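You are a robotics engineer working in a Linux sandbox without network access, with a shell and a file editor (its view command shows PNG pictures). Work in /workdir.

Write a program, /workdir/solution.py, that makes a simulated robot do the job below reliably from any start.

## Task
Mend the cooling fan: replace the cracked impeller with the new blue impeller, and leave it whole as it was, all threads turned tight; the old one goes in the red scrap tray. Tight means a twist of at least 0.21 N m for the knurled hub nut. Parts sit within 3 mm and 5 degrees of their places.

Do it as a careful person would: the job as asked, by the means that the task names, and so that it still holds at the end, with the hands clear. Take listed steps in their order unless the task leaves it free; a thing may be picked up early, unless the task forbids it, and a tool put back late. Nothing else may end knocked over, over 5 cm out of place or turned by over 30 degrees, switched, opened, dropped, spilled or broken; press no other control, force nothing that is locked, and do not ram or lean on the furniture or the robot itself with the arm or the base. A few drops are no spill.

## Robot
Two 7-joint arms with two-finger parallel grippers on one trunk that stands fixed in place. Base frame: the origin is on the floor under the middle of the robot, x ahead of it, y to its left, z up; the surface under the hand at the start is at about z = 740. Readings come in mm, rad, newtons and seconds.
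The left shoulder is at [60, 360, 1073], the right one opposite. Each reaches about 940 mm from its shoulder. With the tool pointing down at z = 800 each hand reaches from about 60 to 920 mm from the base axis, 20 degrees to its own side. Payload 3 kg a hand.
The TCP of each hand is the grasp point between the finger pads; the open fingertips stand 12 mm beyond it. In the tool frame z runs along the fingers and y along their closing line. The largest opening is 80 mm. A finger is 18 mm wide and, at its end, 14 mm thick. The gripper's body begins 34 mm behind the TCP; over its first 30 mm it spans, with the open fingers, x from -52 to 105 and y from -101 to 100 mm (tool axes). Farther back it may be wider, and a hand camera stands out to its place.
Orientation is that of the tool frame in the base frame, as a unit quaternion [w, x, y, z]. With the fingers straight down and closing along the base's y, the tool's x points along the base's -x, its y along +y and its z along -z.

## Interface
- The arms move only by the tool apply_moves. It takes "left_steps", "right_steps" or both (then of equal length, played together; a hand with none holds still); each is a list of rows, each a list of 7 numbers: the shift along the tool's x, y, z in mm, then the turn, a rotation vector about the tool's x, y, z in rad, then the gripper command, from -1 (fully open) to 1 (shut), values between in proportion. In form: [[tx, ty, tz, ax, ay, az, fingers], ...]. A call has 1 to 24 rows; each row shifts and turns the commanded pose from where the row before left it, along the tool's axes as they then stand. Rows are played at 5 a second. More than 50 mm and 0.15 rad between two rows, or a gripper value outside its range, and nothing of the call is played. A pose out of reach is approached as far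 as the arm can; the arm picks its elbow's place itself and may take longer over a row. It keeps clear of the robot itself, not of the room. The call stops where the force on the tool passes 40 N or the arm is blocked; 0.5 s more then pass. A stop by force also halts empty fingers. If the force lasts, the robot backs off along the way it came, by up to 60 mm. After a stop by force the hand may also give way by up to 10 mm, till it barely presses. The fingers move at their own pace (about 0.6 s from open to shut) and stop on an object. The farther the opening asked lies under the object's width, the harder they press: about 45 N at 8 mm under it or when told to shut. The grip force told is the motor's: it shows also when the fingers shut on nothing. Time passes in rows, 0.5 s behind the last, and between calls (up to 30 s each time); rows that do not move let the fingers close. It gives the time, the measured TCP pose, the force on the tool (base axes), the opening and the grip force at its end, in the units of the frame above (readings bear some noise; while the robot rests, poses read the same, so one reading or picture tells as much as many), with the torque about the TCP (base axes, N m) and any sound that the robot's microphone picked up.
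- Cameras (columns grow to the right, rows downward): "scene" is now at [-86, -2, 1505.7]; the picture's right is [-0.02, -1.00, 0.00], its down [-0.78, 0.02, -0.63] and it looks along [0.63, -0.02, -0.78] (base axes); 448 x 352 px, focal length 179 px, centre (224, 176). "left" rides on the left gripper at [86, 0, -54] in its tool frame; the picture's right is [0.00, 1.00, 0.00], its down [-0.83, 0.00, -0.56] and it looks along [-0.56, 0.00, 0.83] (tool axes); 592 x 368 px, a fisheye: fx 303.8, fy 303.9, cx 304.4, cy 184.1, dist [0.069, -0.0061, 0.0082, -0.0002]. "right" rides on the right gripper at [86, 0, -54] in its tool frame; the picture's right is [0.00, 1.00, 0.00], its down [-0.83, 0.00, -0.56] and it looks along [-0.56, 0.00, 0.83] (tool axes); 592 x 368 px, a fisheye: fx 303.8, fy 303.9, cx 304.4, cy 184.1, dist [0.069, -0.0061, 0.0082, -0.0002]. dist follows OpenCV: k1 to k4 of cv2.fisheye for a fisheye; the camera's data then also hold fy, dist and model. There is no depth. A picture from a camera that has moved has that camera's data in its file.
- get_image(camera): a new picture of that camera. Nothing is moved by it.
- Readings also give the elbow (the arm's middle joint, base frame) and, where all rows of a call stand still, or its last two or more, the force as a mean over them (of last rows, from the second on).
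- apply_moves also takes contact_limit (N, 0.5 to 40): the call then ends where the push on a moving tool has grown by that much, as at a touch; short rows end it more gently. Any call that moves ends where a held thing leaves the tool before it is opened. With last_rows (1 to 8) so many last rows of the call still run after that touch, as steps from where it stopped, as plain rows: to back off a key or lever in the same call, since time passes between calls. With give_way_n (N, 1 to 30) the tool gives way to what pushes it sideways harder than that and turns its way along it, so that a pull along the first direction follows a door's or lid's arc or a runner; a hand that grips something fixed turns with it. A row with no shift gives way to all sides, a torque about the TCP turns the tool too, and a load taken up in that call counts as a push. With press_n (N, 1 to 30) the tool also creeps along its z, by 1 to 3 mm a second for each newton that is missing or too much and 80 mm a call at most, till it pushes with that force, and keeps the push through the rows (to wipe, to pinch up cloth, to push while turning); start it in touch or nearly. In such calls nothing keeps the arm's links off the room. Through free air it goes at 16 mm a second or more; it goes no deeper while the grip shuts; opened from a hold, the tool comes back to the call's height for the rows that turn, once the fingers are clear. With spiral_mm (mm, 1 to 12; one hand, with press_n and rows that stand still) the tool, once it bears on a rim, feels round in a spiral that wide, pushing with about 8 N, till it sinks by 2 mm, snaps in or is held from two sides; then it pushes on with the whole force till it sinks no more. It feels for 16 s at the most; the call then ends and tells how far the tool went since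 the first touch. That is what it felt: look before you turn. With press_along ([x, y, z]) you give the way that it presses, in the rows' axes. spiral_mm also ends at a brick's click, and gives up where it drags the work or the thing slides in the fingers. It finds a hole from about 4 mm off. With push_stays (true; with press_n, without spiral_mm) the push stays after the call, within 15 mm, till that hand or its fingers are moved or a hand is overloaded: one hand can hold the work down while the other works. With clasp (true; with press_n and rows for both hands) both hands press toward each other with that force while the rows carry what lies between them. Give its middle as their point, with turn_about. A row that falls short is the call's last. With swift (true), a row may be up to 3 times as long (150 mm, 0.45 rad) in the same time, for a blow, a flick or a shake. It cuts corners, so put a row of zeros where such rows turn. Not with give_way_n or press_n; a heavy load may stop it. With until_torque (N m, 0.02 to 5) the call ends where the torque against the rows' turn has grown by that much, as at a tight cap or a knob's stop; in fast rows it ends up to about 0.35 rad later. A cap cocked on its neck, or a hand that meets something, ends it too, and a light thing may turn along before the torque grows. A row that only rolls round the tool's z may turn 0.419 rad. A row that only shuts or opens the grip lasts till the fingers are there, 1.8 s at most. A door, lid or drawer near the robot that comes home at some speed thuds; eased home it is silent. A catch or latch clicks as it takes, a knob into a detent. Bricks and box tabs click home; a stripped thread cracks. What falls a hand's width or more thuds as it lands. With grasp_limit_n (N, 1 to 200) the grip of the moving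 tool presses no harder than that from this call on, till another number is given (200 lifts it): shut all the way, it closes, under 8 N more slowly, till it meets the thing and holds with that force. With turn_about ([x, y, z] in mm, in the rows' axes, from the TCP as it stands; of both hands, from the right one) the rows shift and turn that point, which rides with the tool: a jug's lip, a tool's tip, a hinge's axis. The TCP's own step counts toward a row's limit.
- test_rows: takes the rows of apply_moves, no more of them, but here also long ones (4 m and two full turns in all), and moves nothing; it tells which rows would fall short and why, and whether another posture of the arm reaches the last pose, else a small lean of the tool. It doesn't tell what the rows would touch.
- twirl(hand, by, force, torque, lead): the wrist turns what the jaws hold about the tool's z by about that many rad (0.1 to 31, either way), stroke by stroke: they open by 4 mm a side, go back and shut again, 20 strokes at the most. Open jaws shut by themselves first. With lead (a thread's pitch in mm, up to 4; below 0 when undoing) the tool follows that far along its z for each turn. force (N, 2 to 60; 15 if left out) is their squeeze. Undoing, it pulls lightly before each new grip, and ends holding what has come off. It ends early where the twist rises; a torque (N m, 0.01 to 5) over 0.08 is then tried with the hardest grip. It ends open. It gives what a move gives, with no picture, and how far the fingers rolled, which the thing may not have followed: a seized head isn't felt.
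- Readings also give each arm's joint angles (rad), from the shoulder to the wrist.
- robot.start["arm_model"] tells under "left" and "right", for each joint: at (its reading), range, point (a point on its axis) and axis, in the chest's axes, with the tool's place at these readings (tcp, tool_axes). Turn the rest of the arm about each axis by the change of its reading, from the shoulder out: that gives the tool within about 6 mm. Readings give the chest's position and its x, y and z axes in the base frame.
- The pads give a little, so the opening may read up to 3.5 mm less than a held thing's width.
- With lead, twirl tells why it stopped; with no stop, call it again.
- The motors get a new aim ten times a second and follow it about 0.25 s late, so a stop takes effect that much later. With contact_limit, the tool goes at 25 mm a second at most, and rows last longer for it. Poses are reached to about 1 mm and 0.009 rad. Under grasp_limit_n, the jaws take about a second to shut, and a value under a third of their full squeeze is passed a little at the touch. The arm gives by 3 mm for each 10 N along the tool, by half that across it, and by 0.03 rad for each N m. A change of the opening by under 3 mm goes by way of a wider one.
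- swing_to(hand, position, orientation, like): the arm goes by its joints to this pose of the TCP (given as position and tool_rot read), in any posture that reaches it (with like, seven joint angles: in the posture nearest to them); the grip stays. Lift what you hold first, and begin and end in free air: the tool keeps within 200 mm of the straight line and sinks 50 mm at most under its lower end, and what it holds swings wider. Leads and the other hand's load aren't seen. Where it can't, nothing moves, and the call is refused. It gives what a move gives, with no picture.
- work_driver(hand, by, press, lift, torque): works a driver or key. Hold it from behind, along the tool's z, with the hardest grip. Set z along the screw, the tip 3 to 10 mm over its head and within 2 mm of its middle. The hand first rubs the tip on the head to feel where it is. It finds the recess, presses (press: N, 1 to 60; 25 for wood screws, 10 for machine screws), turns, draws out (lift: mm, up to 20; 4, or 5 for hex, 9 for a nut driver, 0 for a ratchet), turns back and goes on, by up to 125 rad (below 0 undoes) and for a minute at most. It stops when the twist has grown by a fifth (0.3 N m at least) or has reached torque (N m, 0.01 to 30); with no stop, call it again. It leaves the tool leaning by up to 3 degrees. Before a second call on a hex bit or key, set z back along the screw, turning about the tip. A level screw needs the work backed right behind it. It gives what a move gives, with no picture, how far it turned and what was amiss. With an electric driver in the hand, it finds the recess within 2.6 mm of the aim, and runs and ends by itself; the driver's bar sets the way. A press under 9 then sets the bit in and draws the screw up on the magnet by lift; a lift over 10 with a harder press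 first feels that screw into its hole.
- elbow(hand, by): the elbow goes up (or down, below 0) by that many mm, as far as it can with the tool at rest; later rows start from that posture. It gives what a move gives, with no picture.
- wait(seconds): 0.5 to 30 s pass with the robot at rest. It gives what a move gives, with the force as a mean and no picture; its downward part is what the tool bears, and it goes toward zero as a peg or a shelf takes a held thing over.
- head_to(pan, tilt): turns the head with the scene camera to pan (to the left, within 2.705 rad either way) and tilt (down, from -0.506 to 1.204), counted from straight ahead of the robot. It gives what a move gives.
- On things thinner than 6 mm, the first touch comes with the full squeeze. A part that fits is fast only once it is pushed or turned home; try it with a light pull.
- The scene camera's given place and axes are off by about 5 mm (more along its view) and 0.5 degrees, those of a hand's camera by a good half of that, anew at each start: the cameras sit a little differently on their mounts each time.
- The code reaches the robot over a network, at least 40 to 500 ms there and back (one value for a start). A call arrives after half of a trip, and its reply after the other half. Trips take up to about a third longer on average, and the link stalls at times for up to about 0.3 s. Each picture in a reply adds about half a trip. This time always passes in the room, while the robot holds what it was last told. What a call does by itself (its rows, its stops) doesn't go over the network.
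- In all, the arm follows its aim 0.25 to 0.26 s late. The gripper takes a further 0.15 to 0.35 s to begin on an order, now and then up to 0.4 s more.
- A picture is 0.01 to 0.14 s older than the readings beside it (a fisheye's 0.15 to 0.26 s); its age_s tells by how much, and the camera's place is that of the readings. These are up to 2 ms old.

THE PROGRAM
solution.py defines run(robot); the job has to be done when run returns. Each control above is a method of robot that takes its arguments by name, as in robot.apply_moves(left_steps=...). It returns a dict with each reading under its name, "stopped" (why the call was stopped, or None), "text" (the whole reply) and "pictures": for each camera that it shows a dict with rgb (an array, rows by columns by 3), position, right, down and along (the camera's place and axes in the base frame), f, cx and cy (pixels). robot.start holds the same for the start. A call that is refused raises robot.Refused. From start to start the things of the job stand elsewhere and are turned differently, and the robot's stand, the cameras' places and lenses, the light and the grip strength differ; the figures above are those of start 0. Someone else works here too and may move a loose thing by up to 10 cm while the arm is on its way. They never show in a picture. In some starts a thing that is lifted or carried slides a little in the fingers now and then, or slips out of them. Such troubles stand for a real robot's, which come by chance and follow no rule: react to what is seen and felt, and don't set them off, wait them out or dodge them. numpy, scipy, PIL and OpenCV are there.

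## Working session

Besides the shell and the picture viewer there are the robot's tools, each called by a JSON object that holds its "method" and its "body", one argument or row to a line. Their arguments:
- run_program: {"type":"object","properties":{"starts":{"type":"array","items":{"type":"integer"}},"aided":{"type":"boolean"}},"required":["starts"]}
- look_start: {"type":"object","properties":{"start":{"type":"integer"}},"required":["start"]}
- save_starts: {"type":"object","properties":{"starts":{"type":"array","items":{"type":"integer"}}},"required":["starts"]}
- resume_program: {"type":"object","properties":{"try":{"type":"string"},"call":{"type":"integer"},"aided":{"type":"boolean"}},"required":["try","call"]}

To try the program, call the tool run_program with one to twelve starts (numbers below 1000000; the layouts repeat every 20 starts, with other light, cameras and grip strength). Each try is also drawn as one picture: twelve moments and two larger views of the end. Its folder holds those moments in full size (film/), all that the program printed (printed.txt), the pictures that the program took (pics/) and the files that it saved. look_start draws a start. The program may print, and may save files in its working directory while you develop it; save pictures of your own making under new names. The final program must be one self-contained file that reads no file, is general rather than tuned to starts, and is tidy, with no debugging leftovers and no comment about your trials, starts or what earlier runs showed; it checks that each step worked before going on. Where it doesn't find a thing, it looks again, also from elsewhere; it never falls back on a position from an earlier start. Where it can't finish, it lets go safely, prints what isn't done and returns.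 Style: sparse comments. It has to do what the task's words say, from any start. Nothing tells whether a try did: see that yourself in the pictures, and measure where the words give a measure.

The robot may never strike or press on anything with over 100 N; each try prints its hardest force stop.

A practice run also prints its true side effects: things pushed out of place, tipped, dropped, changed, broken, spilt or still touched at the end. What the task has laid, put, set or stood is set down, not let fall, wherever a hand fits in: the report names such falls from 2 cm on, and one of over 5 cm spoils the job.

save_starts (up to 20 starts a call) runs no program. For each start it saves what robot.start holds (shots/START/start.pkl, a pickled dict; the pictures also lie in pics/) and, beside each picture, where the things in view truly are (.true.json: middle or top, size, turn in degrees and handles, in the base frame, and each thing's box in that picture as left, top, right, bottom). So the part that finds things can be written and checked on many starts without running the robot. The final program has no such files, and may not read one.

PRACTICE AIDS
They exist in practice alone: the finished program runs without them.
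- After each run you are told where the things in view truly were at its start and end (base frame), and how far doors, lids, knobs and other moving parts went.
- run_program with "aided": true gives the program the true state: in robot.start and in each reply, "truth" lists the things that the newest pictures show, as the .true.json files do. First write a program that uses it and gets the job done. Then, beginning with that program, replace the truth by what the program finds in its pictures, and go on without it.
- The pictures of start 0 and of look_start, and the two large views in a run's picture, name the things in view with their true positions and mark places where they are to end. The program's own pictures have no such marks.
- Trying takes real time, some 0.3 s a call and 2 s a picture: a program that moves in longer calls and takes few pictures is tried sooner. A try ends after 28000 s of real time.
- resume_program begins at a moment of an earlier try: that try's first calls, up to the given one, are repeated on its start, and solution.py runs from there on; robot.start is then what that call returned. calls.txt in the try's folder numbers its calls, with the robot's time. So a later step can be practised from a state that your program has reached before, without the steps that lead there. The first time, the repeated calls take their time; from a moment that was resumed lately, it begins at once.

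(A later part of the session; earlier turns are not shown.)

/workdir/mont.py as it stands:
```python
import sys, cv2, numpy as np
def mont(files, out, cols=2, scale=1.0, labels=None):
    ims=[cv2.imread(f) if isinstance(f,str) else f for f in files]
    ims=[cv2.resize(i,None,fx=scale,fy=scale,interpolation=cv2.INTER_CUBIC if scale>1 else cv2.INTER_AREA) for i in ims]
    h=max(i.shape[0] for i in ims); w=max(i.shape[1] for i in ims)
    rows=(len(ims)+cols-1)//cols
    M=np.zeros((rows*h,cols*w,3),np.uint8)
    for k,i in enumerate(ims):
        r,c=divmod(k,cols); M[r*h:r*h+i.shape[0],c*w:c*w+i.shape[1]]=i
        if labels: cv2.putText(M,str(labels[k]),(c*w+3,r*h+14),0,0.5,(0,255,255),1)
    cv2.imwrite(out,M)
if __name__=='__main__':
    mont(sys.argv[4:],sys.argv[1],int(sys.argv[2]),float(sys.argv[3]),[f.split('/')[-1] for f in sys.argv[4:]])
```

View /workdir/v/scenes.png

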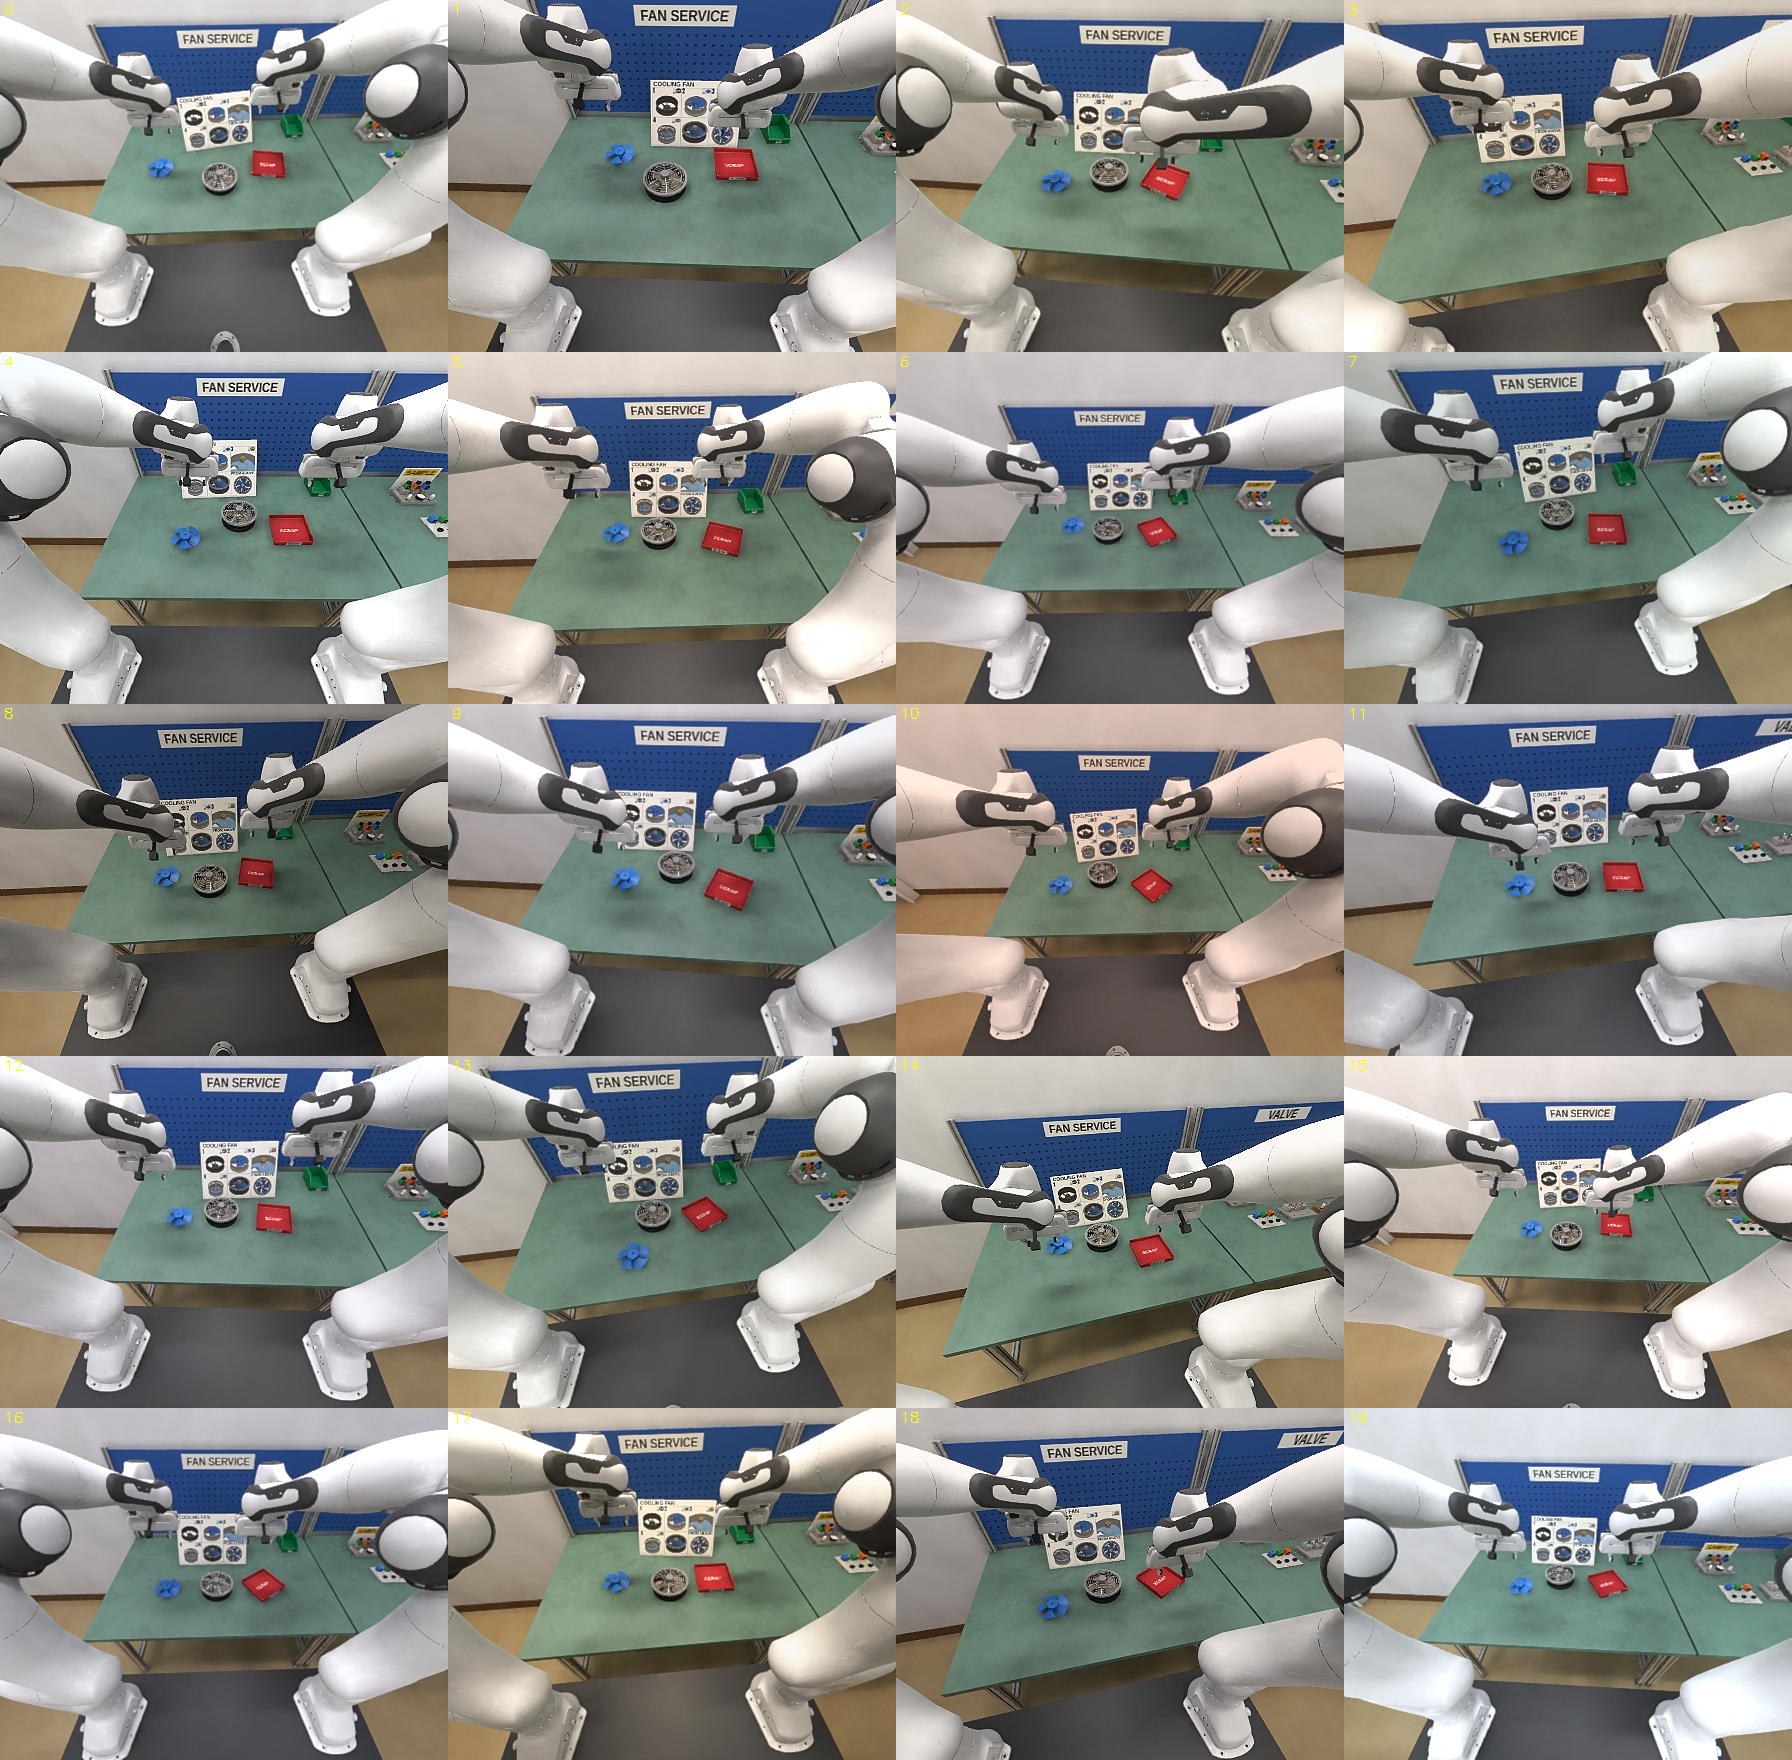

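```bash
cd /workdir; cat > base.py <<'E'
import numpy as np, cv2
from scipy.spatial.transform import Rotation as Rot

def quat_to_mat(q):
    return Rot.from_quat([q[1], q[2], q[3], q[0]]).as_matrix()

def mat_to_quat(R):
    x, y, z, w = Rot.from_matrix(R).as_quat()
    return [float(w), float(x), float(y), float(z)]

DOWN = np.diag([-1.0, 1.0, -1.0])
def Rz(a): return Rot.from_rotvec([0, 0, a]).as_matrix()
def down(yaw=0.0, pitch=0.0):
    return Rz(yaw) @ Rot.from_rotvec([0, pitch, 0]).as_matrix() @ DOWN

class Arm:
    def __init__(s, robot, name):
        s.r = robot; s.n = name; s.last = robot.start; s.g = -1.0
        s.note(robot.start)
        if s.width < 75: s.g = 1.0
    def note(s, d):
        s.last = d
        s.p = np.array(d[s.n + '_position'], float); s.R = quat_to_mat(d[s.n + '_tool_rot'])
        s.width = d[s.n + '_grip_width']; s.f = np.array(d[s.n + '_wrist_force']); s.t = np.array(d[s.n + '_ft_torque'])
        return d
    def rows(s, p, R, g, step=45.0, turn=0.14):
        rv = Rot.from_matrix(s.R.T @ R).as_rotvec()
        n = max(1, int(np.ceil(max(np.linalg.norm(p - s.p) / step, np.linalg.norm(rv) / turn))))
        out = []; Rc = s.R
        for i in range(n):
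            out.append([*(Rc.T @ (p - s.p) / n), *(rv / n), g])
            Rc = Rc @ Rot.from_rotvec(rv / n).as_matrix()
        return [[float(v) for v in r] for r in out]
    def play(s, rows, **k):
        for i in range(0, len(rows), 24):
            d = s.note(s.r.apply_moves(**{s.n + '_steps': rows[i:i + 24]}, **k))
            if d['stopped']: break
        return d
    def go(s, p, R=None, g=None, step=45.0, turn=0.14, **k):
        if g is not None: s.g = g
        return s.play(s.rows(np.array(p, float), s.R if R is None else R, s.g, step, turn), **k)
    def grip(s, g, n=1, **k):
        s.g = g
        return s.play([[0, 0, 0, 0, 0, 0, g]] * n, **k)
    def pic(s):
        return s.r.get_image(camera=s.n)['pictures'][s.n]
    def show(s, tag=''):
        print(tag, s.n, 't', s.last['time'], 'p', s.p.round(1), 'yaw', round(np.degrees(np.arctan2(-s.R[1,0], -s.R[0,0])),1), 'w', s.width, 'gf', s.last[s.n+'_grip_force'], 'F', s.f, 'T', s.t, 'stop', s.last['stopped'], s.last.get('sound'))
E
cat > mk.sh <<'E'
#!/bin/bash
cat base.py $1 > solution.py
E
chmod +x mk.sh
cat > e1.py <<'E'
def run(robot):
    L = Arm(robot, 'left'); R = Arm(robot, 'right')
    T = {t['name']: t for t in robot.start['truth']['things']} if isinstance(robot.start['truth'], dict) else {t['name']: t for t in robot.start['truth']}
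    print(robot.start['truth'])
    fan = np.array(T['fan housing']['centre'])
    R.go([450, -400, 1050])
    d = L.go([620, 20, 1000], down(0, -0.55)); L.show(); print(d['text']); print(d.keys(), d.get('pictures', {}).keys())
    L.pic()
    L.go([680, 110, 960], down(0, -0.55)); L.show(); L.pic()
    L.go([680, 0, 960], down(0, -0.55)); L.show(); L.pic()
    L.go([680, -100, 960], down(0, -0.55)); L.show(); L.pic()
    L.go([660, 110, 870], down(0, -0.55)); L.show(); L.pic()
    L.go([660, 110, 900], down(0, -0.55)); L.show()
    L.go([660, -100, 900], down(0, -0.55)); L.show(); L.pic()
    L.go([fan[0], fan[1], 900], down(0)); L.show(); L.pic()
    L.go([fan[0]-30, fan[1], 870], down(0)); L.show(); L.pic()
    L.go([fan[0]+50, fan[1], 880], down(0, 0.55)); L.show(); L.pic()
    L.go([fan[0]-100, fan[1], 880], down(0, 0)); L.show(); L.pic()
    L.go([fan[0]-130, fan[1], 820], down(0, -0.3)); L.show(); L.pic()
    L.go([fan[0]-130, fan[1], 900], down(0, 0)); L.show()
    L.go([591-20, 336, 830], down(0, 0)); L.show(); L.pic()
    L.go([591+50, 336, 830], down(0, 0.55)); L.show(); L.pic()
    L.go([591-100, 336, 800], down(0, -0.3)); L.show(); L.pic()
E
./mk.sh e1.py
```

```text
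(no output)
```

{"method": "run_program", "body": {
  "starts": [0],
  "aided": true
}}

```text
start 0: the program ran to its end; ended at 35 s after 31 calls; force stops 0; side effects: none; picture: runs/002_start0/film.png
truly, at the start (base frame, mm): fan housing middle [479.0, 3.0, 770.0], turned -108.0 degrees; blue impeller middle [591.0, 336.0, 756.0], turned -85.0 degrees; knurled hub nut middle [479.0, 3.0, 795.0], turned -108.0 degrees; finger guard middle [479.0, 3.0, 808.0], turned -108.0 degrees; cracked impeller middle [479.0, 3.0, 772.0], turned -108.0 degrees; red scrap tray top [592.0, -272.0, 744.0], turned -99.0 degrees; red scrap tray middle [592.0, -272.0, 754.0], turned -99.0 degrees; leaflet middle [851.0, 12.0, 873.0], turned -80.0 degrees
truly, at the end (base frame, mm): fan housing middle [479.0, 3.0, 770.0], turned -108.0 degrees; blue impeller middle [591.0, 336.0, 756.0], turned -85.0 degrees; knurled hub nut middle [479.0, 3.0, 795.0], turned -108.0 degrees; finger guard middle [479.0, 3.0, 808.0], turned -108.0 degrees; cracked impeller middle [479.0, 3.0, 772.0], turned -108.0 degrees; red scrap tray top [592.0, -272.0, 744.0], turned -99.0 degrees; red scrap tray middle [592.0, -272.0, 754.0], turned -99.0 degrees

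right_grip_force: 0.1
right_joint angles: [-0.016, -0.45, -0.086, 2.588, -0.045, 1.002, -0.07]
right_elbow: [-5.7, -368.0, 1392.0]
left joints allow a turn about the tool's z of: [5.061, -0.873]
chest position: [-0.1, 0.2, 1072.9]
chest axes: [[1.0, 0.0, 0.0001], [0.0, 1.0, -0.0002], [-0.0001, 0.0002, 1.0]]
head pan, tilt: [-0.024, 0.895]
dict_keys(['stopped', 'text', 'time', 'left_position', 'left_tool_rot', 'left_wrist_force', 'left_ft_torque', 'left_grip_width', 'left_grip_force', 'left_joint angles', 'left_elbow', 'right_position', 'right_tool_rot', 'right_wrist_force', 'right_ft_torque', 'right_grip_width', 'right_grip_force', 'right_joint angles', 'right_elbow', "left joints allow a turn about the tool's z of", 'chest position', 'chest axes', 'head pan, tilt', 'truth', 'pictures']) dict_keys([])
 left t 5.4 p [681.  109.  961.7] yaw -0.2 w 79.9 gf 0.0 F [-0.2 -0.1  0.5] T [0.01 0.   0.02] stop None None
 left t 7.1 p [680.9   2.  961.4] yaw 0.1 w 79.9 gf 0.1 F [-0.6  0.4  0.4] T [-0.07  0.    0.  ] stop None None
 left t 8.8 p [ 678.  -102.5  959.9] yaw 0.3 w 79.9 gf 0.1 F [-0.5 -0.2  0.5] T [-0.02  0.02  0.01] stop None None
 left t 11.8 p [658.4 108.4 870.5] yaw -0.0 w 79.9 gf 0.1 F [-0.1  0.6 -0.1] T [0.03 0.02 0.01] stop None None
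 left t 13.0 p [661.2 110.2 899.6] yaw -0.1 w 79.9 gf 0.1 F [-0.5  0.3  0.4] T [ 0.01  0.02 -0.07] stop None None
 left t 14.8 p [660.5 -99.2 901.1] yaw 0.1 w 79.9 gf 0.1 F [0.1 0.9 0.6] T [-0.02 -0.01 -0.02] stop None None
 left t 17.0 p [479.3   1.5 900.2] yaw -0.5 w 79.9 gf 0.1 F [ 0.1  0.4 -0.1] T [ 0.   -0.03  0.01] stop None None
 left t 18.2 p [449.5   4.1 869.7] yaw 0.1 w 79.9 gf 0.0 F [0.8 0.2 0.4] T [-0.01 -0.02 -0.04] stop None None
 left t 20.2 p [529.4   5.5 878.7] yaw -0.2 w 79.9 gf 0.0 F [ 0.4  0.3 -0.3] T [-0.01  0.07  0.  ] stop None None
 left t 22.1 p [379.6   2.7 878.3] yaw 0.3 w 79.9 gf 0.1 F [ 0.6  0.  -0.8] T [-0.01 -0.02 -0.01] stop None None
 left t 24.5 p [349.1   2.8 820.8] yaw -0.0 w 79.9 gf 0.0 F [ 0.7 -0.3  0.4] T [-0.02  0.01 -0.01] stop None None
 left t 26.3 p [348.5   4.6 900.5] yaw -0.1 w 79.9 gf 0.2 F [-0.1  0.3  0.6] T [-0.01  0.02  0.01] stop None None
 left t 29.8 p [569.5 334.7 831.4] yaw -0.2 w 79.9 gf 0.0 F [0.  0.7 0.9] T [0.01 0.01 0.02] stop None None
 left t 32.4 p [643.1 336.  829.9] yaw 0.2 w 79.9 gf 0.0 F [-0.1 -0.2 -0.2] T [-0.03 -0.02  0.  ] stop None None
 left t 34.8 p [489.1 338.  801.9] yaw -0.1 w 79.9 gf 0.1 F [-1.   0.3 -0.9] T [-0.04 -0.06 -0.02] stop None None
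```

```bash
cd /workdir; ls runs/002_start0 runs/002_start0/pics; head -c 1500 runs/002_start0/printed.txt; python3 -c "
from mont import mont
import glob,cv2
f=sorted(glob.glob('runs/002_start0/pics/*_left.png'))[1:]
print(f)
mont([cv2.imread(x)[::-1,::-1] for x in f[:6]],'v/a.png',2,1.6)
mont([cv2.imread(x) for x in f[6:]],'v/b.png',2,1.5)
"
```

```text
runs/002_start0:
calls.txt
film
film.png
pics
printed.txt
solution.py

runs/002_start0/pics:
000_left.json
000_left.png
000_right.json
000_right.png
000_scene.json
000_scene.png
003_left.json
003_left.png
006_left.json
006_left.png
008_left.json
008_left.png
010_left.json
010_left.png
013_left.json
013_left.png
016_left.json
016_left.png
019_left.json
019_left.png
021_left.json
021_left.png
023_left.json
023_left.png
026_left.json
026_left.png
028_left.json
028_left.png
032_left.json
032_left.png
034_left.json
034_left.png
037_left.json
037_left.png
[{'name': 'fan housing', 'centre': [479.0, 3.0, 770.0], 'size': [172.0, 172.0, 59.0], 'yaw': -108.0, 'tilt': 0, 'foot_top_z': [740.0, 799.0]}, {'name': 'blue impeller', 'centre': [591.0, 336.0, 756.0], 'size': [137.0, 137.0, 32.0], 'yaw': -85.0, 'tilt': 0, 'foot_top_z': [740.0, 772.0]}, {'name': 'knurled hub nut', 'centre': [479.0, 3.0, 795.0], 'size': [28.0, 28.0, 14.0], 'yaw': -108.0, 'tilt': 0, 'foot_top_z': [788.0, 802.0]}, {'name': 'finger guard', 'centre': [479.0, 3.0, 808.0], 'size': [181.0, 181.0, 37.0], 'yaw': -108.0, 'tilt': 0, 'foot_top_z': [789.0, 826.0]}, {'name': 'cracked impeller', 'centre': [479.0, 3.0, 772.0], 'size': [137.0, 137.0, 32.0], 'yaw': -108.0, 'tilt': 0, 'foot_top_z': [756.0, 788.0]}, {'name': 'red scrap tray', 'top': [592.0, -272.0, 744.0], 'size': [174.0, 174.0], 'yaw': -99.0}, {'name': 'red scrap tray', 'centre': [592.0, -272.0, 754.0], 'size':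 [180.0, 180.0, 28.0], 'yaw': -99.0, 'tilt': 0, 'foot_top_z': [740.0, 768.0]}, {'name': 'leaflet', 'centre': [851.0, 12.0, 873.0], 'size': [420.0, 193.0, 265.0], 'yaw': -80.0, 'tilt': 0, 'foot_top_z': [740.0, 1005.0]}]
 left t 3.8 p [620.9  20.4 997.3] yaw 0.0 w 79.9 gf 0.1 F [ 0.4 -0.1  0. ] T [-0.06  0.01  0.01] stop None None
time: 3.8
left_position: [620.9, 20.4, 997.3]
left_tool_rot: [0.268, -0.001, 0.963, 0.003]
left_wrist_force: [0.4, -0.1, 0.0]
left_ft_torque: [-0.06, 0.01, 0.01]
left_grip_width: 79.9
left_grip_force: 0.1
left_joint angles: [0.368, 0.264, 0.194, 2.058, -0.782, 0.473, 1.19]
left_elb['runs/002_start0/pics/003_left.png', 'runs/002_start0/pics/006_left.png', 'runs/002_start0/pics/008_left.png', 'runs/002_start0/pics/010_left.png', 'runs/002_start0/pics/013_left.png', 'runs/002_start0/pics/016_left.png', 'runs/002_start0/pics/019_left.png', 'runs/002_start0/pics/021_left.png', 'runs/002_start0/pics/023_left.png', 'runs/002_start0/pics/026_left.png', 'runs/002_start0/pics/028_left.png', 'runs/002_start0/pics/032_left.png', 'runs/002_start0/pics/034_left.png', 'runs/002_start0/pics/037_left.png']
```

View /workdir/v/a.png

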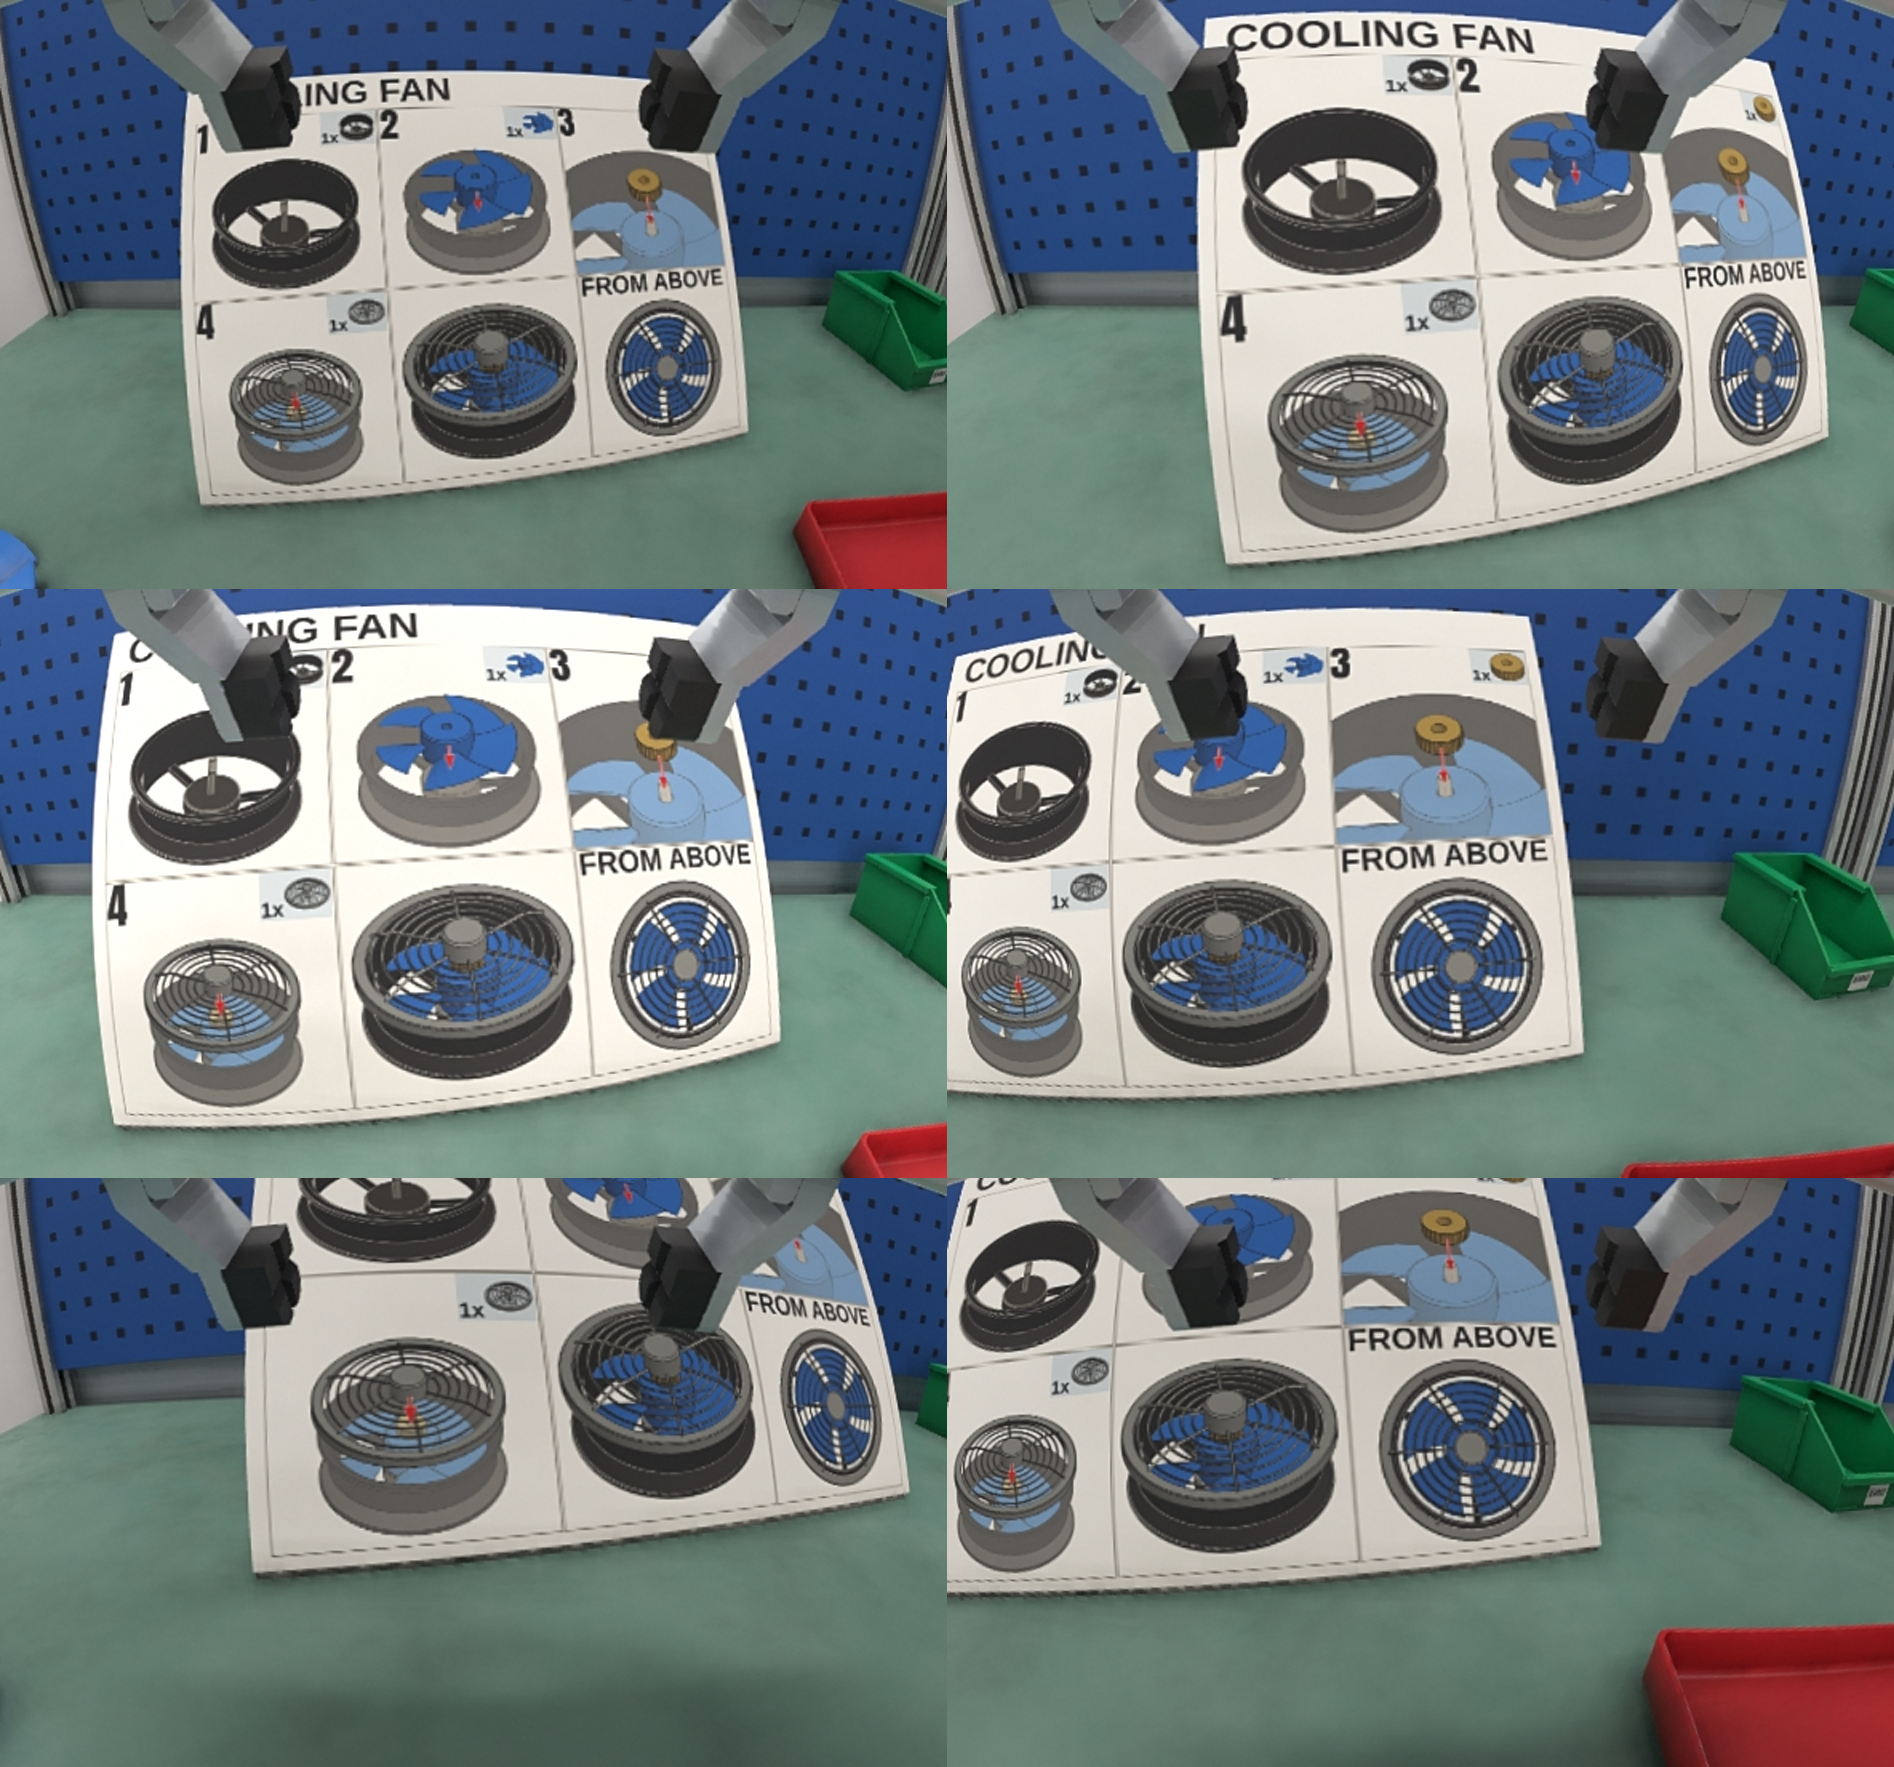

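View /workdir/v/b.png

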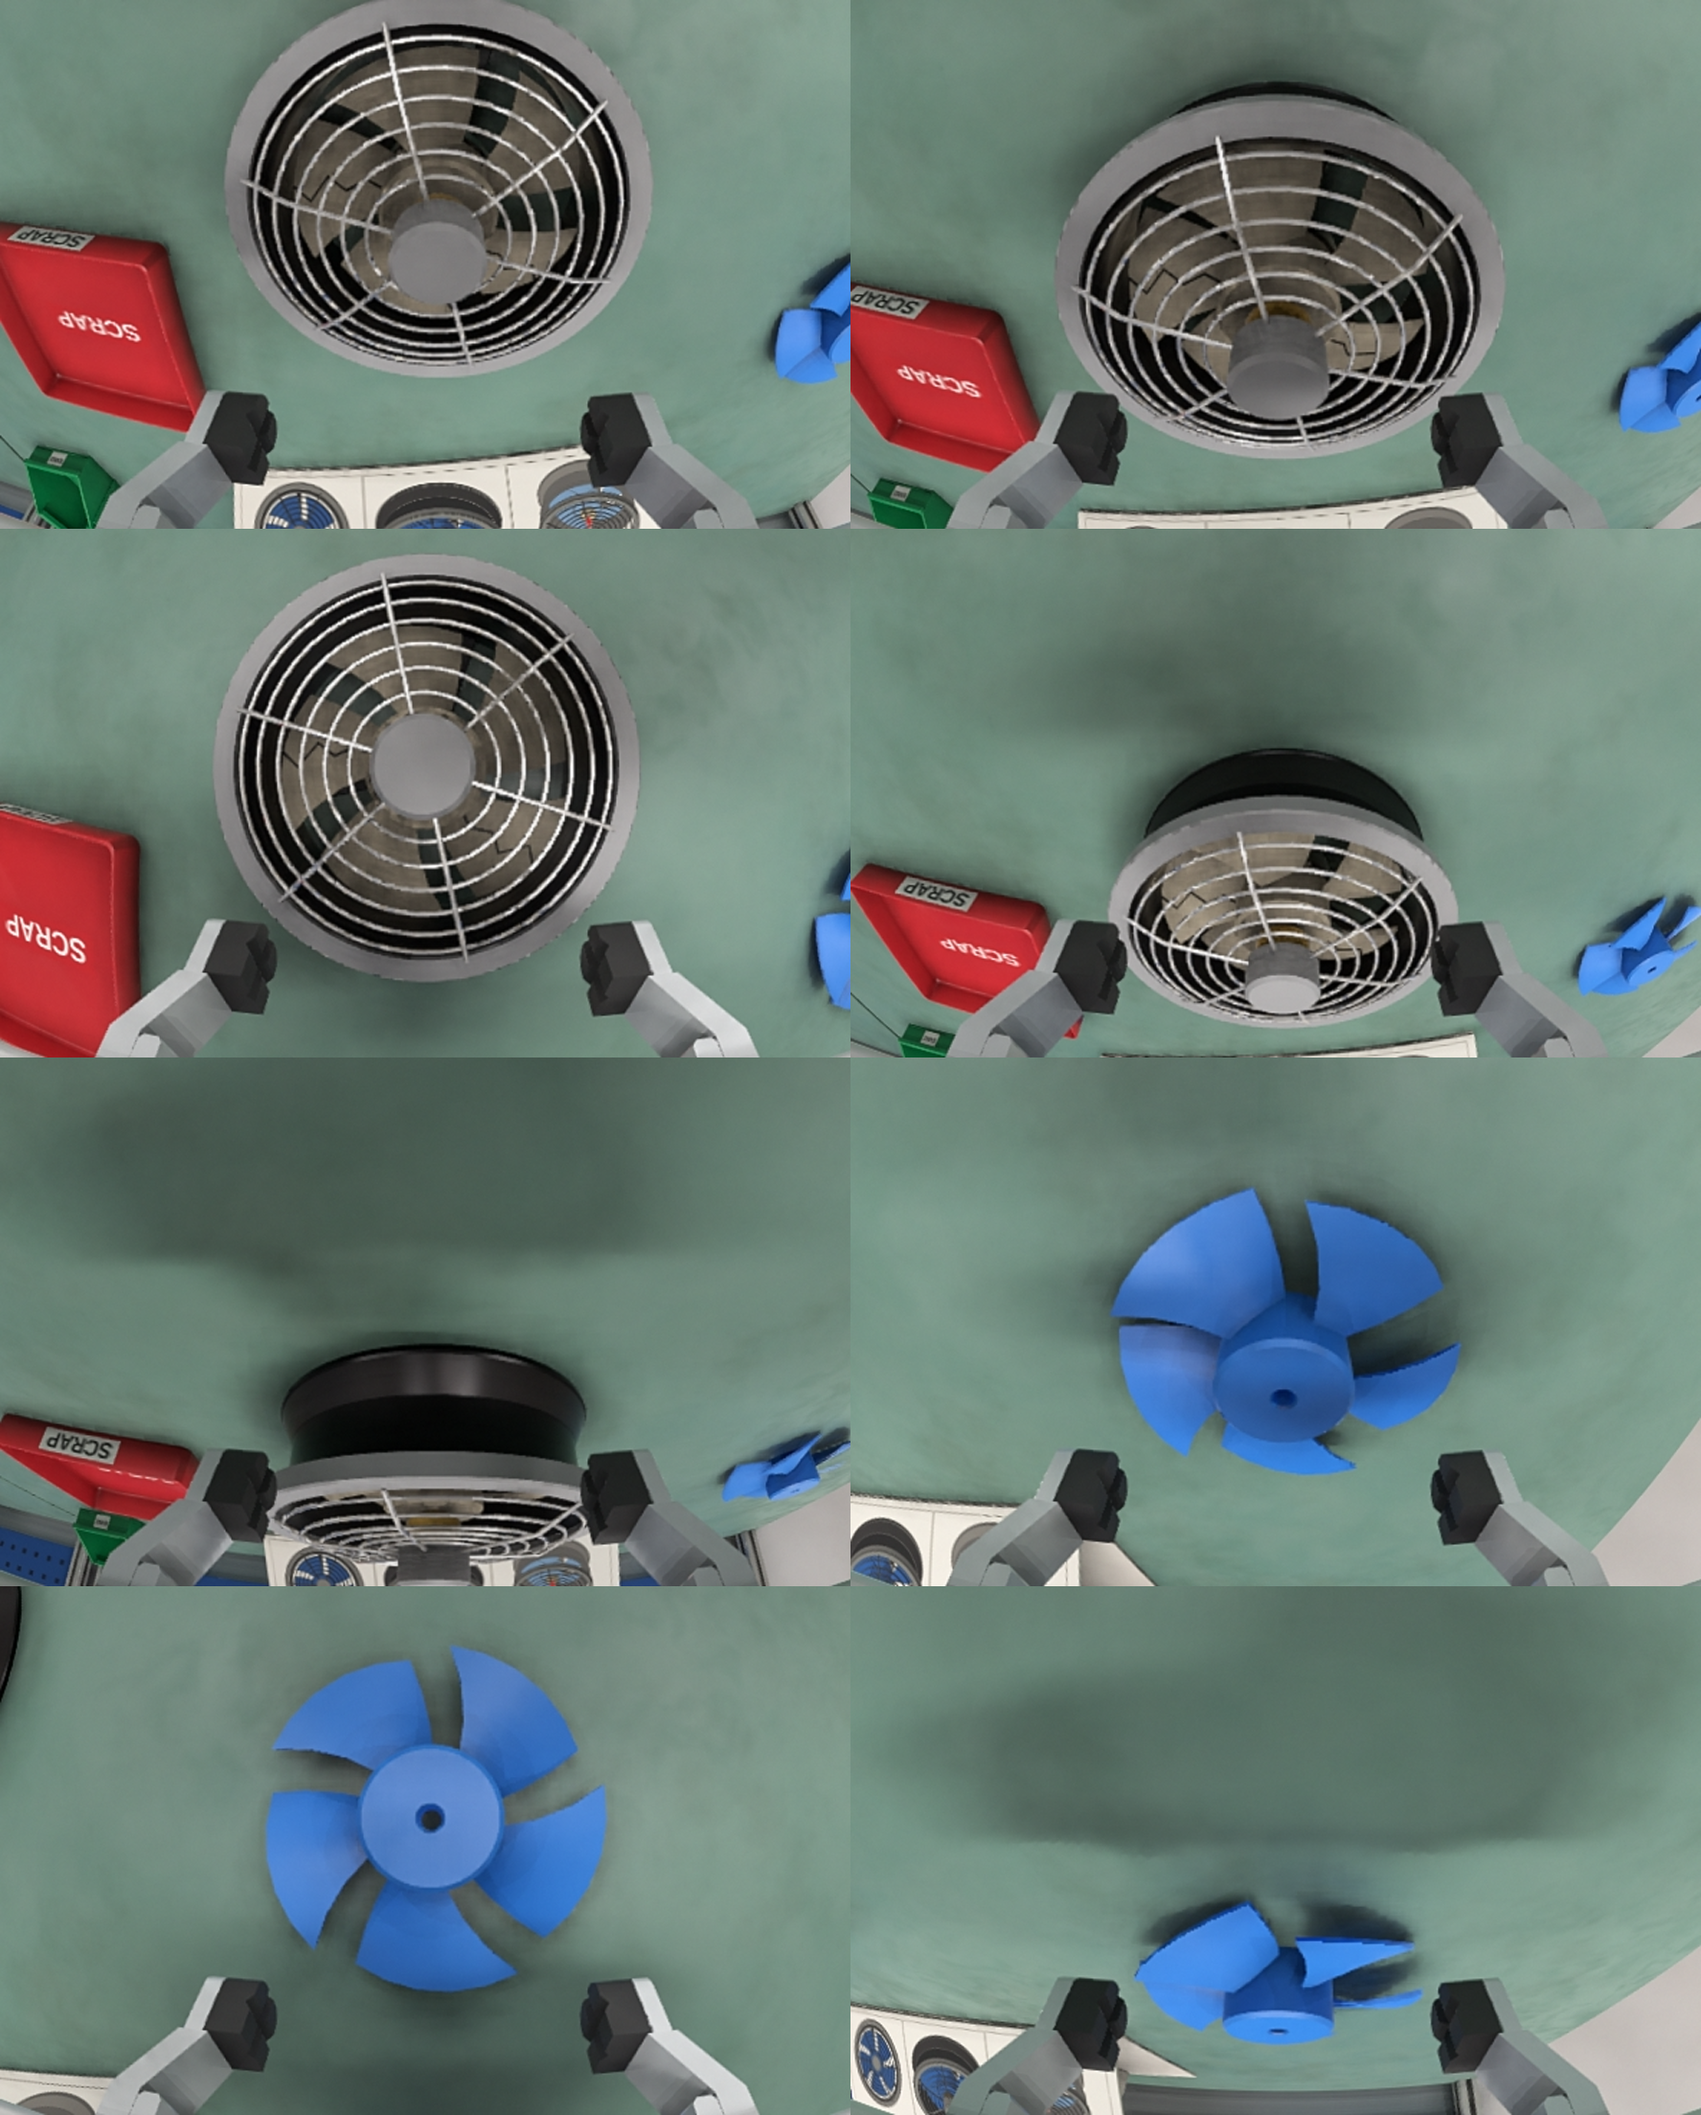

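```bash
cd /workdir; cat > cam.py <<'E'
import numpy as np, cv2, json
def load(f):
    c=json.load(open(f[:-4]+'.json'))
    c={k:(np.array(v) if isinstance(v,list) else v) for k,v in c.items()}
    c['rgb']=cv2.imread(f)[:,:,::-1].copy()
    return c
def project(c,P):
    d=np.asarray(P,float)-c['position']
    x,y,z=d@c['right'],d@c['down'],d@c['along']
    if c.get('model')=='fisheye':
        r=np.hypot(x,y)+1e-9; t=np.arctan2(r,z); k=c['dist']
        s=t*(1+k[0]*t**2+k[1]*t**4+k[2]*t**6+k[3]*t**8)/r
        return np.stack([c['cx']+c['f']*x*s,c['cy']+c['fy']*y*s],-1)
    return np.stack([c['cx']+c['f']*x/z,c['cy']+c['f']*y/z],-1)
def ortho(c,xy,z,half=110,res=0.25):
    g=np.arange(-half,half+1e-6,res)
    X,Y=np.meshgrid(g,g,indexing='ij')
    P=np.stack([xy[0]-X,xy[1]-Y,np.full_like(X,z)],-1)
    uv=project(c,P).astype(np.float32)
    return cv2.remap(c['rgb'],uv[...,0],uv[...,1],cv2.INTER_CUBIC)
def side(c,xy,half=110,z0=735,z1=835,res=0.25):
    v=np.array([xy[0],xy[1]])-c['position'][:2]; v/=np.linalg.norm(v); u=np.array([v[1],-v[0]])
    g=np.arange(-half,half+1e-6,res); Z,G=np.meshgrid(np.arange(z1,z0,-res),g,indexing='ij')
    P=np.stack([xy[0]+G*u[0],xy[1]+G*u[1],Z],-1)
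    uv=project(c,P).astype(np.float32)
    return cv2.remap(c['rgb'],uv[...,0],uv[...,1],cv2.INTER_CUBIC)
E
cat > e2.py <<'E'
def truth(d):
    return {t['name']: t for t in d['truth']}
def pt(robot):
    d = robot.get_image(camera='scene')
    for t in d['truth']:
        if 'centre' in t and t['name'] not in ('leaflet',): print('     ', t['name'], t['centre'], t['yaw'], t['tilt'])
def snd(d):
    return [l for l in d['text'].split('\n') if not l.startswith(('left_', 'right_', 'chest', 'head', 'time', 'left joints', 'right joints'))]
def run(robot):
    L = Arm(robot, 'left'); R = Arm(robot, 'right')
    T = truth(robot.start)
    fan = np.array(T['fan housing']['centre'])
    R.go([450, -400, 1050])
    L.go([fan[0], fan[1], 900], down(0), g=-0.3); L.show()
    L.go([fan[0], fan[1], 845], down(0)); L.show(); L.pic()
    d = L.go([fan[0], fan[1], 826], down(0), contact_limit=4); L.show(); print(snd(d)); L.pic()
    d = L.grip(1, 1); L.show(); print(snd(d)); L.pic()
    for i in range(8):
        d = L.go(L.p + [0, 0, 2.5], down(0)); L.show('up'); print(snd(d))
    pt(robot)
    d = L.go([fan[0], fan[1], 920], down(0)); L.show('up'); print(snd(d)); L.pic()
    robot.wait(seconds=1); 
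    d = L.go([380, 240, 920], down(0)); L.show()
    R.go([fan[0], fan[1], 900], down(0)); R.pic()
    R.go([fan[0] + 50, fan[1], 860], down(0, 0.55)); R.pic()
    R.go([fan[0], fan[1], 840], down(0)); R.pic()
    R.go([fan[0] - 60, fan[1], 840], down(0)); R.pic()
    pt(robot)
E
./mk.sh e2.py
```

```text
(no output)
```

{"method": "run_program", "body": {
  "starts": [0],
  "aided": true
}}

```text
start 0: the program ran to its end; ended at 32 s after 30 calls; force stops 0; side effects: fr guard is still touched; picture: runs/003_start0/film.png
truly, at the start (base frame, mm): fan housing middle [479.0, 3.0, 770.0], turned -108.0 degrees; blue impeller middle [591.0, 336.0, 756.0], turned -85.0 degrees; knurled hub nut middle [479.0, 3.0, 795.0], turned -108.0 degrees; finger guard middle [479.0, 3.0, 808.0], turned -108.0 degrees; cracked impeller middle [479.0, 3.0, 772.0], turned -108.0 degrees; red scrap tray top [592.0, -272.0, 744.0], turned -99.0 degrees; red scrap tray middle [592.0, -272.0, 754.0], turned -99.0 degrees; leaflet middle [851.0, 12.0, 873.0], turned -80.0 degrees
truly, at the end (base frame, mm): fan housing middle [378.0, 239.0, 862.0], turned -108.0 degrees; blue impeller middle [591.0, 336.0, 756.0], turned -85.0 degrees; knurled hub nut middle [378.0, 239.0, 887.0], turned -108.0 degrees; finger guard middle [378.0, 239.0, 900.0], turned -108.0 degrees; cracked impeller middle [378.0, 239.0, 864.0], turned -108.0 degrees; red scrap tray top [592.0, -272.0, 744.0], turned -99.0 degrees; red scrap tray middle [592.0, -272.0, 754.0], turned -99.0 degrees; leaflet middle [851.0, 12.0, 873.0], turned -80.0 degrees
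 left t 4.0 p [479.8   3.6 899.3] yaw 0.1 w 52.2 gf 0.1 F [ 0.5 -0.2  0.1] T [-0.05  0.01  0.02] stop None None
 left t 5.1 p [478.4   2.8 845.6] yaw -0.0 w 52.2 gf 0.0 F [ 0.1 -0.5 -0.6] T [-0.02 -0.03  0.04] stop None None
 left t 6.9 p [480.2   3.5 825.6] yaw 0.1 w 52.2 gf 0.0 F [ 0.6 -0.4 -0.9] T [0.   0.02 0.  ] stop None None
[]
 left t 9.1 p [480.2   3.5 826. ] yaw -0.0 w 34.8 gf 44.7 F [-0.4  0.   1.3] T [0.31 0.05 0.  ] stop None None
[]
up left t 10.3 p [479.1   3.7 826.3] yaw 0.1 w 34.9 gf 45.0 F [-0.1 -0.5 -6.2] T [ 0.02  0.   -0.04] stop None None
[]
up left t 11.3 p [479.1   3.4 829. ] yaw -0.0 w 34.9 gf 44.9 F [ 0.7 -0.1 -7.4] T [0.   0.02 0.02] stop None None
[]
up left t 12.2 p [478.7   3.  832.6] yaw -0.0 w 34.9 gf 44.2 F [-1.   0.  -8.9] T [0.01 0.   0.03] stop None None
[]
up left t 13.1 p [478.7   3.5 836.6] yaw 0.1 w 34.9 gf 44.6 F [ 0.5 -0.2 -8.9] T [ 0.03 -0.01 -0.01] stop None None
[]
up left t 14.0 p [478.7   2.5 839.2] yaw -0.5 w 34.9 gf 44.4 F [-0.1 -0.7 -8.4] T [ 0.02  0.01 -0.01] stop None None
[]
up left t 15.0 p [478.8   2.4 841.8] yaw -0.0 w 34.9 gf 44.7 F [ 0.1  0.2 -7.8] T [-0.02 -0.02 -0.01] stop None None
[]
up left t 15.9 p [478.7   2.6 844. ] yaw -0.0 w 34.9 gf 44.4 F [ 0.3 -0.3 -7.4] T [ 0.    0.02 -0.01] stop None None
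[]
up left t 16.8 p [478.7   2.5 847. ] yaw -0.0 w 34.9 gf 44.6 F [-0.5  0.2 -7.7] T [-0.01  0.01 -0.02] stop None None
[]
      fan housing [478.0, 3.0, 790.0] -108.0 0
      blue impeller [591.0, 336.0, 756.0] -85.0 0
      knurled hub nut [478.0, 3.0, 816.0] -108.0 0
      finger guard [478.0, 3.0, 828.0] -108.0 0
      cracked impeller [478.0, 3.0, 793.0] -108.0 0
      red scrap tray [592.0, -272.0, 754.0] -99.0 0
up left t 18.4 p [479.3   4.1 918.7] yaw 0.1 w 34.9 gf 44.7 F [ 0.1 -0.9 -8.3] T [ 0.02 -0.06  0.02] stop None None
[]
 left t 22.4 p [379.  239.3 918. ] yaw 0.3 w 34.9 gf 44.6 F [-0.3 -1.  -7.9] T [ 0.07 -0.02  0.02] stop None None
      fan housing [378.0, 239.0, 862.0] -108.0 0
      blue impeller [591.0, 336.0, 756.0] -85.0 0
      knurled hub nut [378.0, 239.0, 887.0] -108.0 0
      finger guard [378.0, 239.0, 900.0] -108.0 0
      cracked impeller [378.0, 239.0, 864.0] -108.0 0
      red scrap tray [592.0, -272.0, 754.0] -99.0 0
```

```bash
cd /workdir; cat > e3.py <<'E'
def truth(d):
    return {t['name']: t for t in d['truth']}
def run(robot):
    L = Arm(robot, 'left'); R = Arm(robot, 'right')
    T = truth(robot.start)
    fan = np.array(T['fan housing']['centre'])
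    R.go([450, -400, 1050])
    L.go([700, 130, 900], down(0.17, -0.6)); L.show()
    L.go([735, 135, 850], down(0.17, -0.6), contact_limit=2); L.show(); L.pic()
    L.go([745, 10, 850], down(0.17, -0.6), contact_limit=2); L.show(); L.pic()
    L.go([720, 130, 950], down(0.17, -0.6)); L.show()
    L.go([765, 135, 950], down(0.17, -0.6), contact_limit=2); L.show(); L.pic()
    L.go([790, 10, 950], down(0.17, -0.6), contact_limit=2); L.show(); L.pic()
    L.go([810, -115, 950], down(0.17, -0.6), contact_limit=2); L.show(); L.pic()
    L.go([650, -50, 950], down(0.17, -0.6))
    L.go([fan[0], fan[1], 900], down(0), g=-0.3); L.show()
    L.go([fan[0], fan[1], 826], down(0), step=20); L.show()
    L.grip(1)
    L.go([fan[0], fan[1], 1000], down(0), step=20); L.show()
    R.go([480, -300, 950], down(np.pi/2, -0.5))
    R.go([480, -150, 900], down(np.pi/2, -0.8)); R.show(); R.pic()
    for a in (0.5, 1.0, 1.5, 2.0):
        L.go([fan[0], fan[1], 1000], down(-a)); L.show(); R.pic()
    R.go([480, -140, 900], down(np.pi/2, -1.2)); R.show(); R.pic()
    for a in (1.3, 0.6, 0):
        L.go([fan[0], fan[1], 1000], down(-a)); L.show(); R.pic()
E
./mk.sh e3.py
```

```text
(no output)
```

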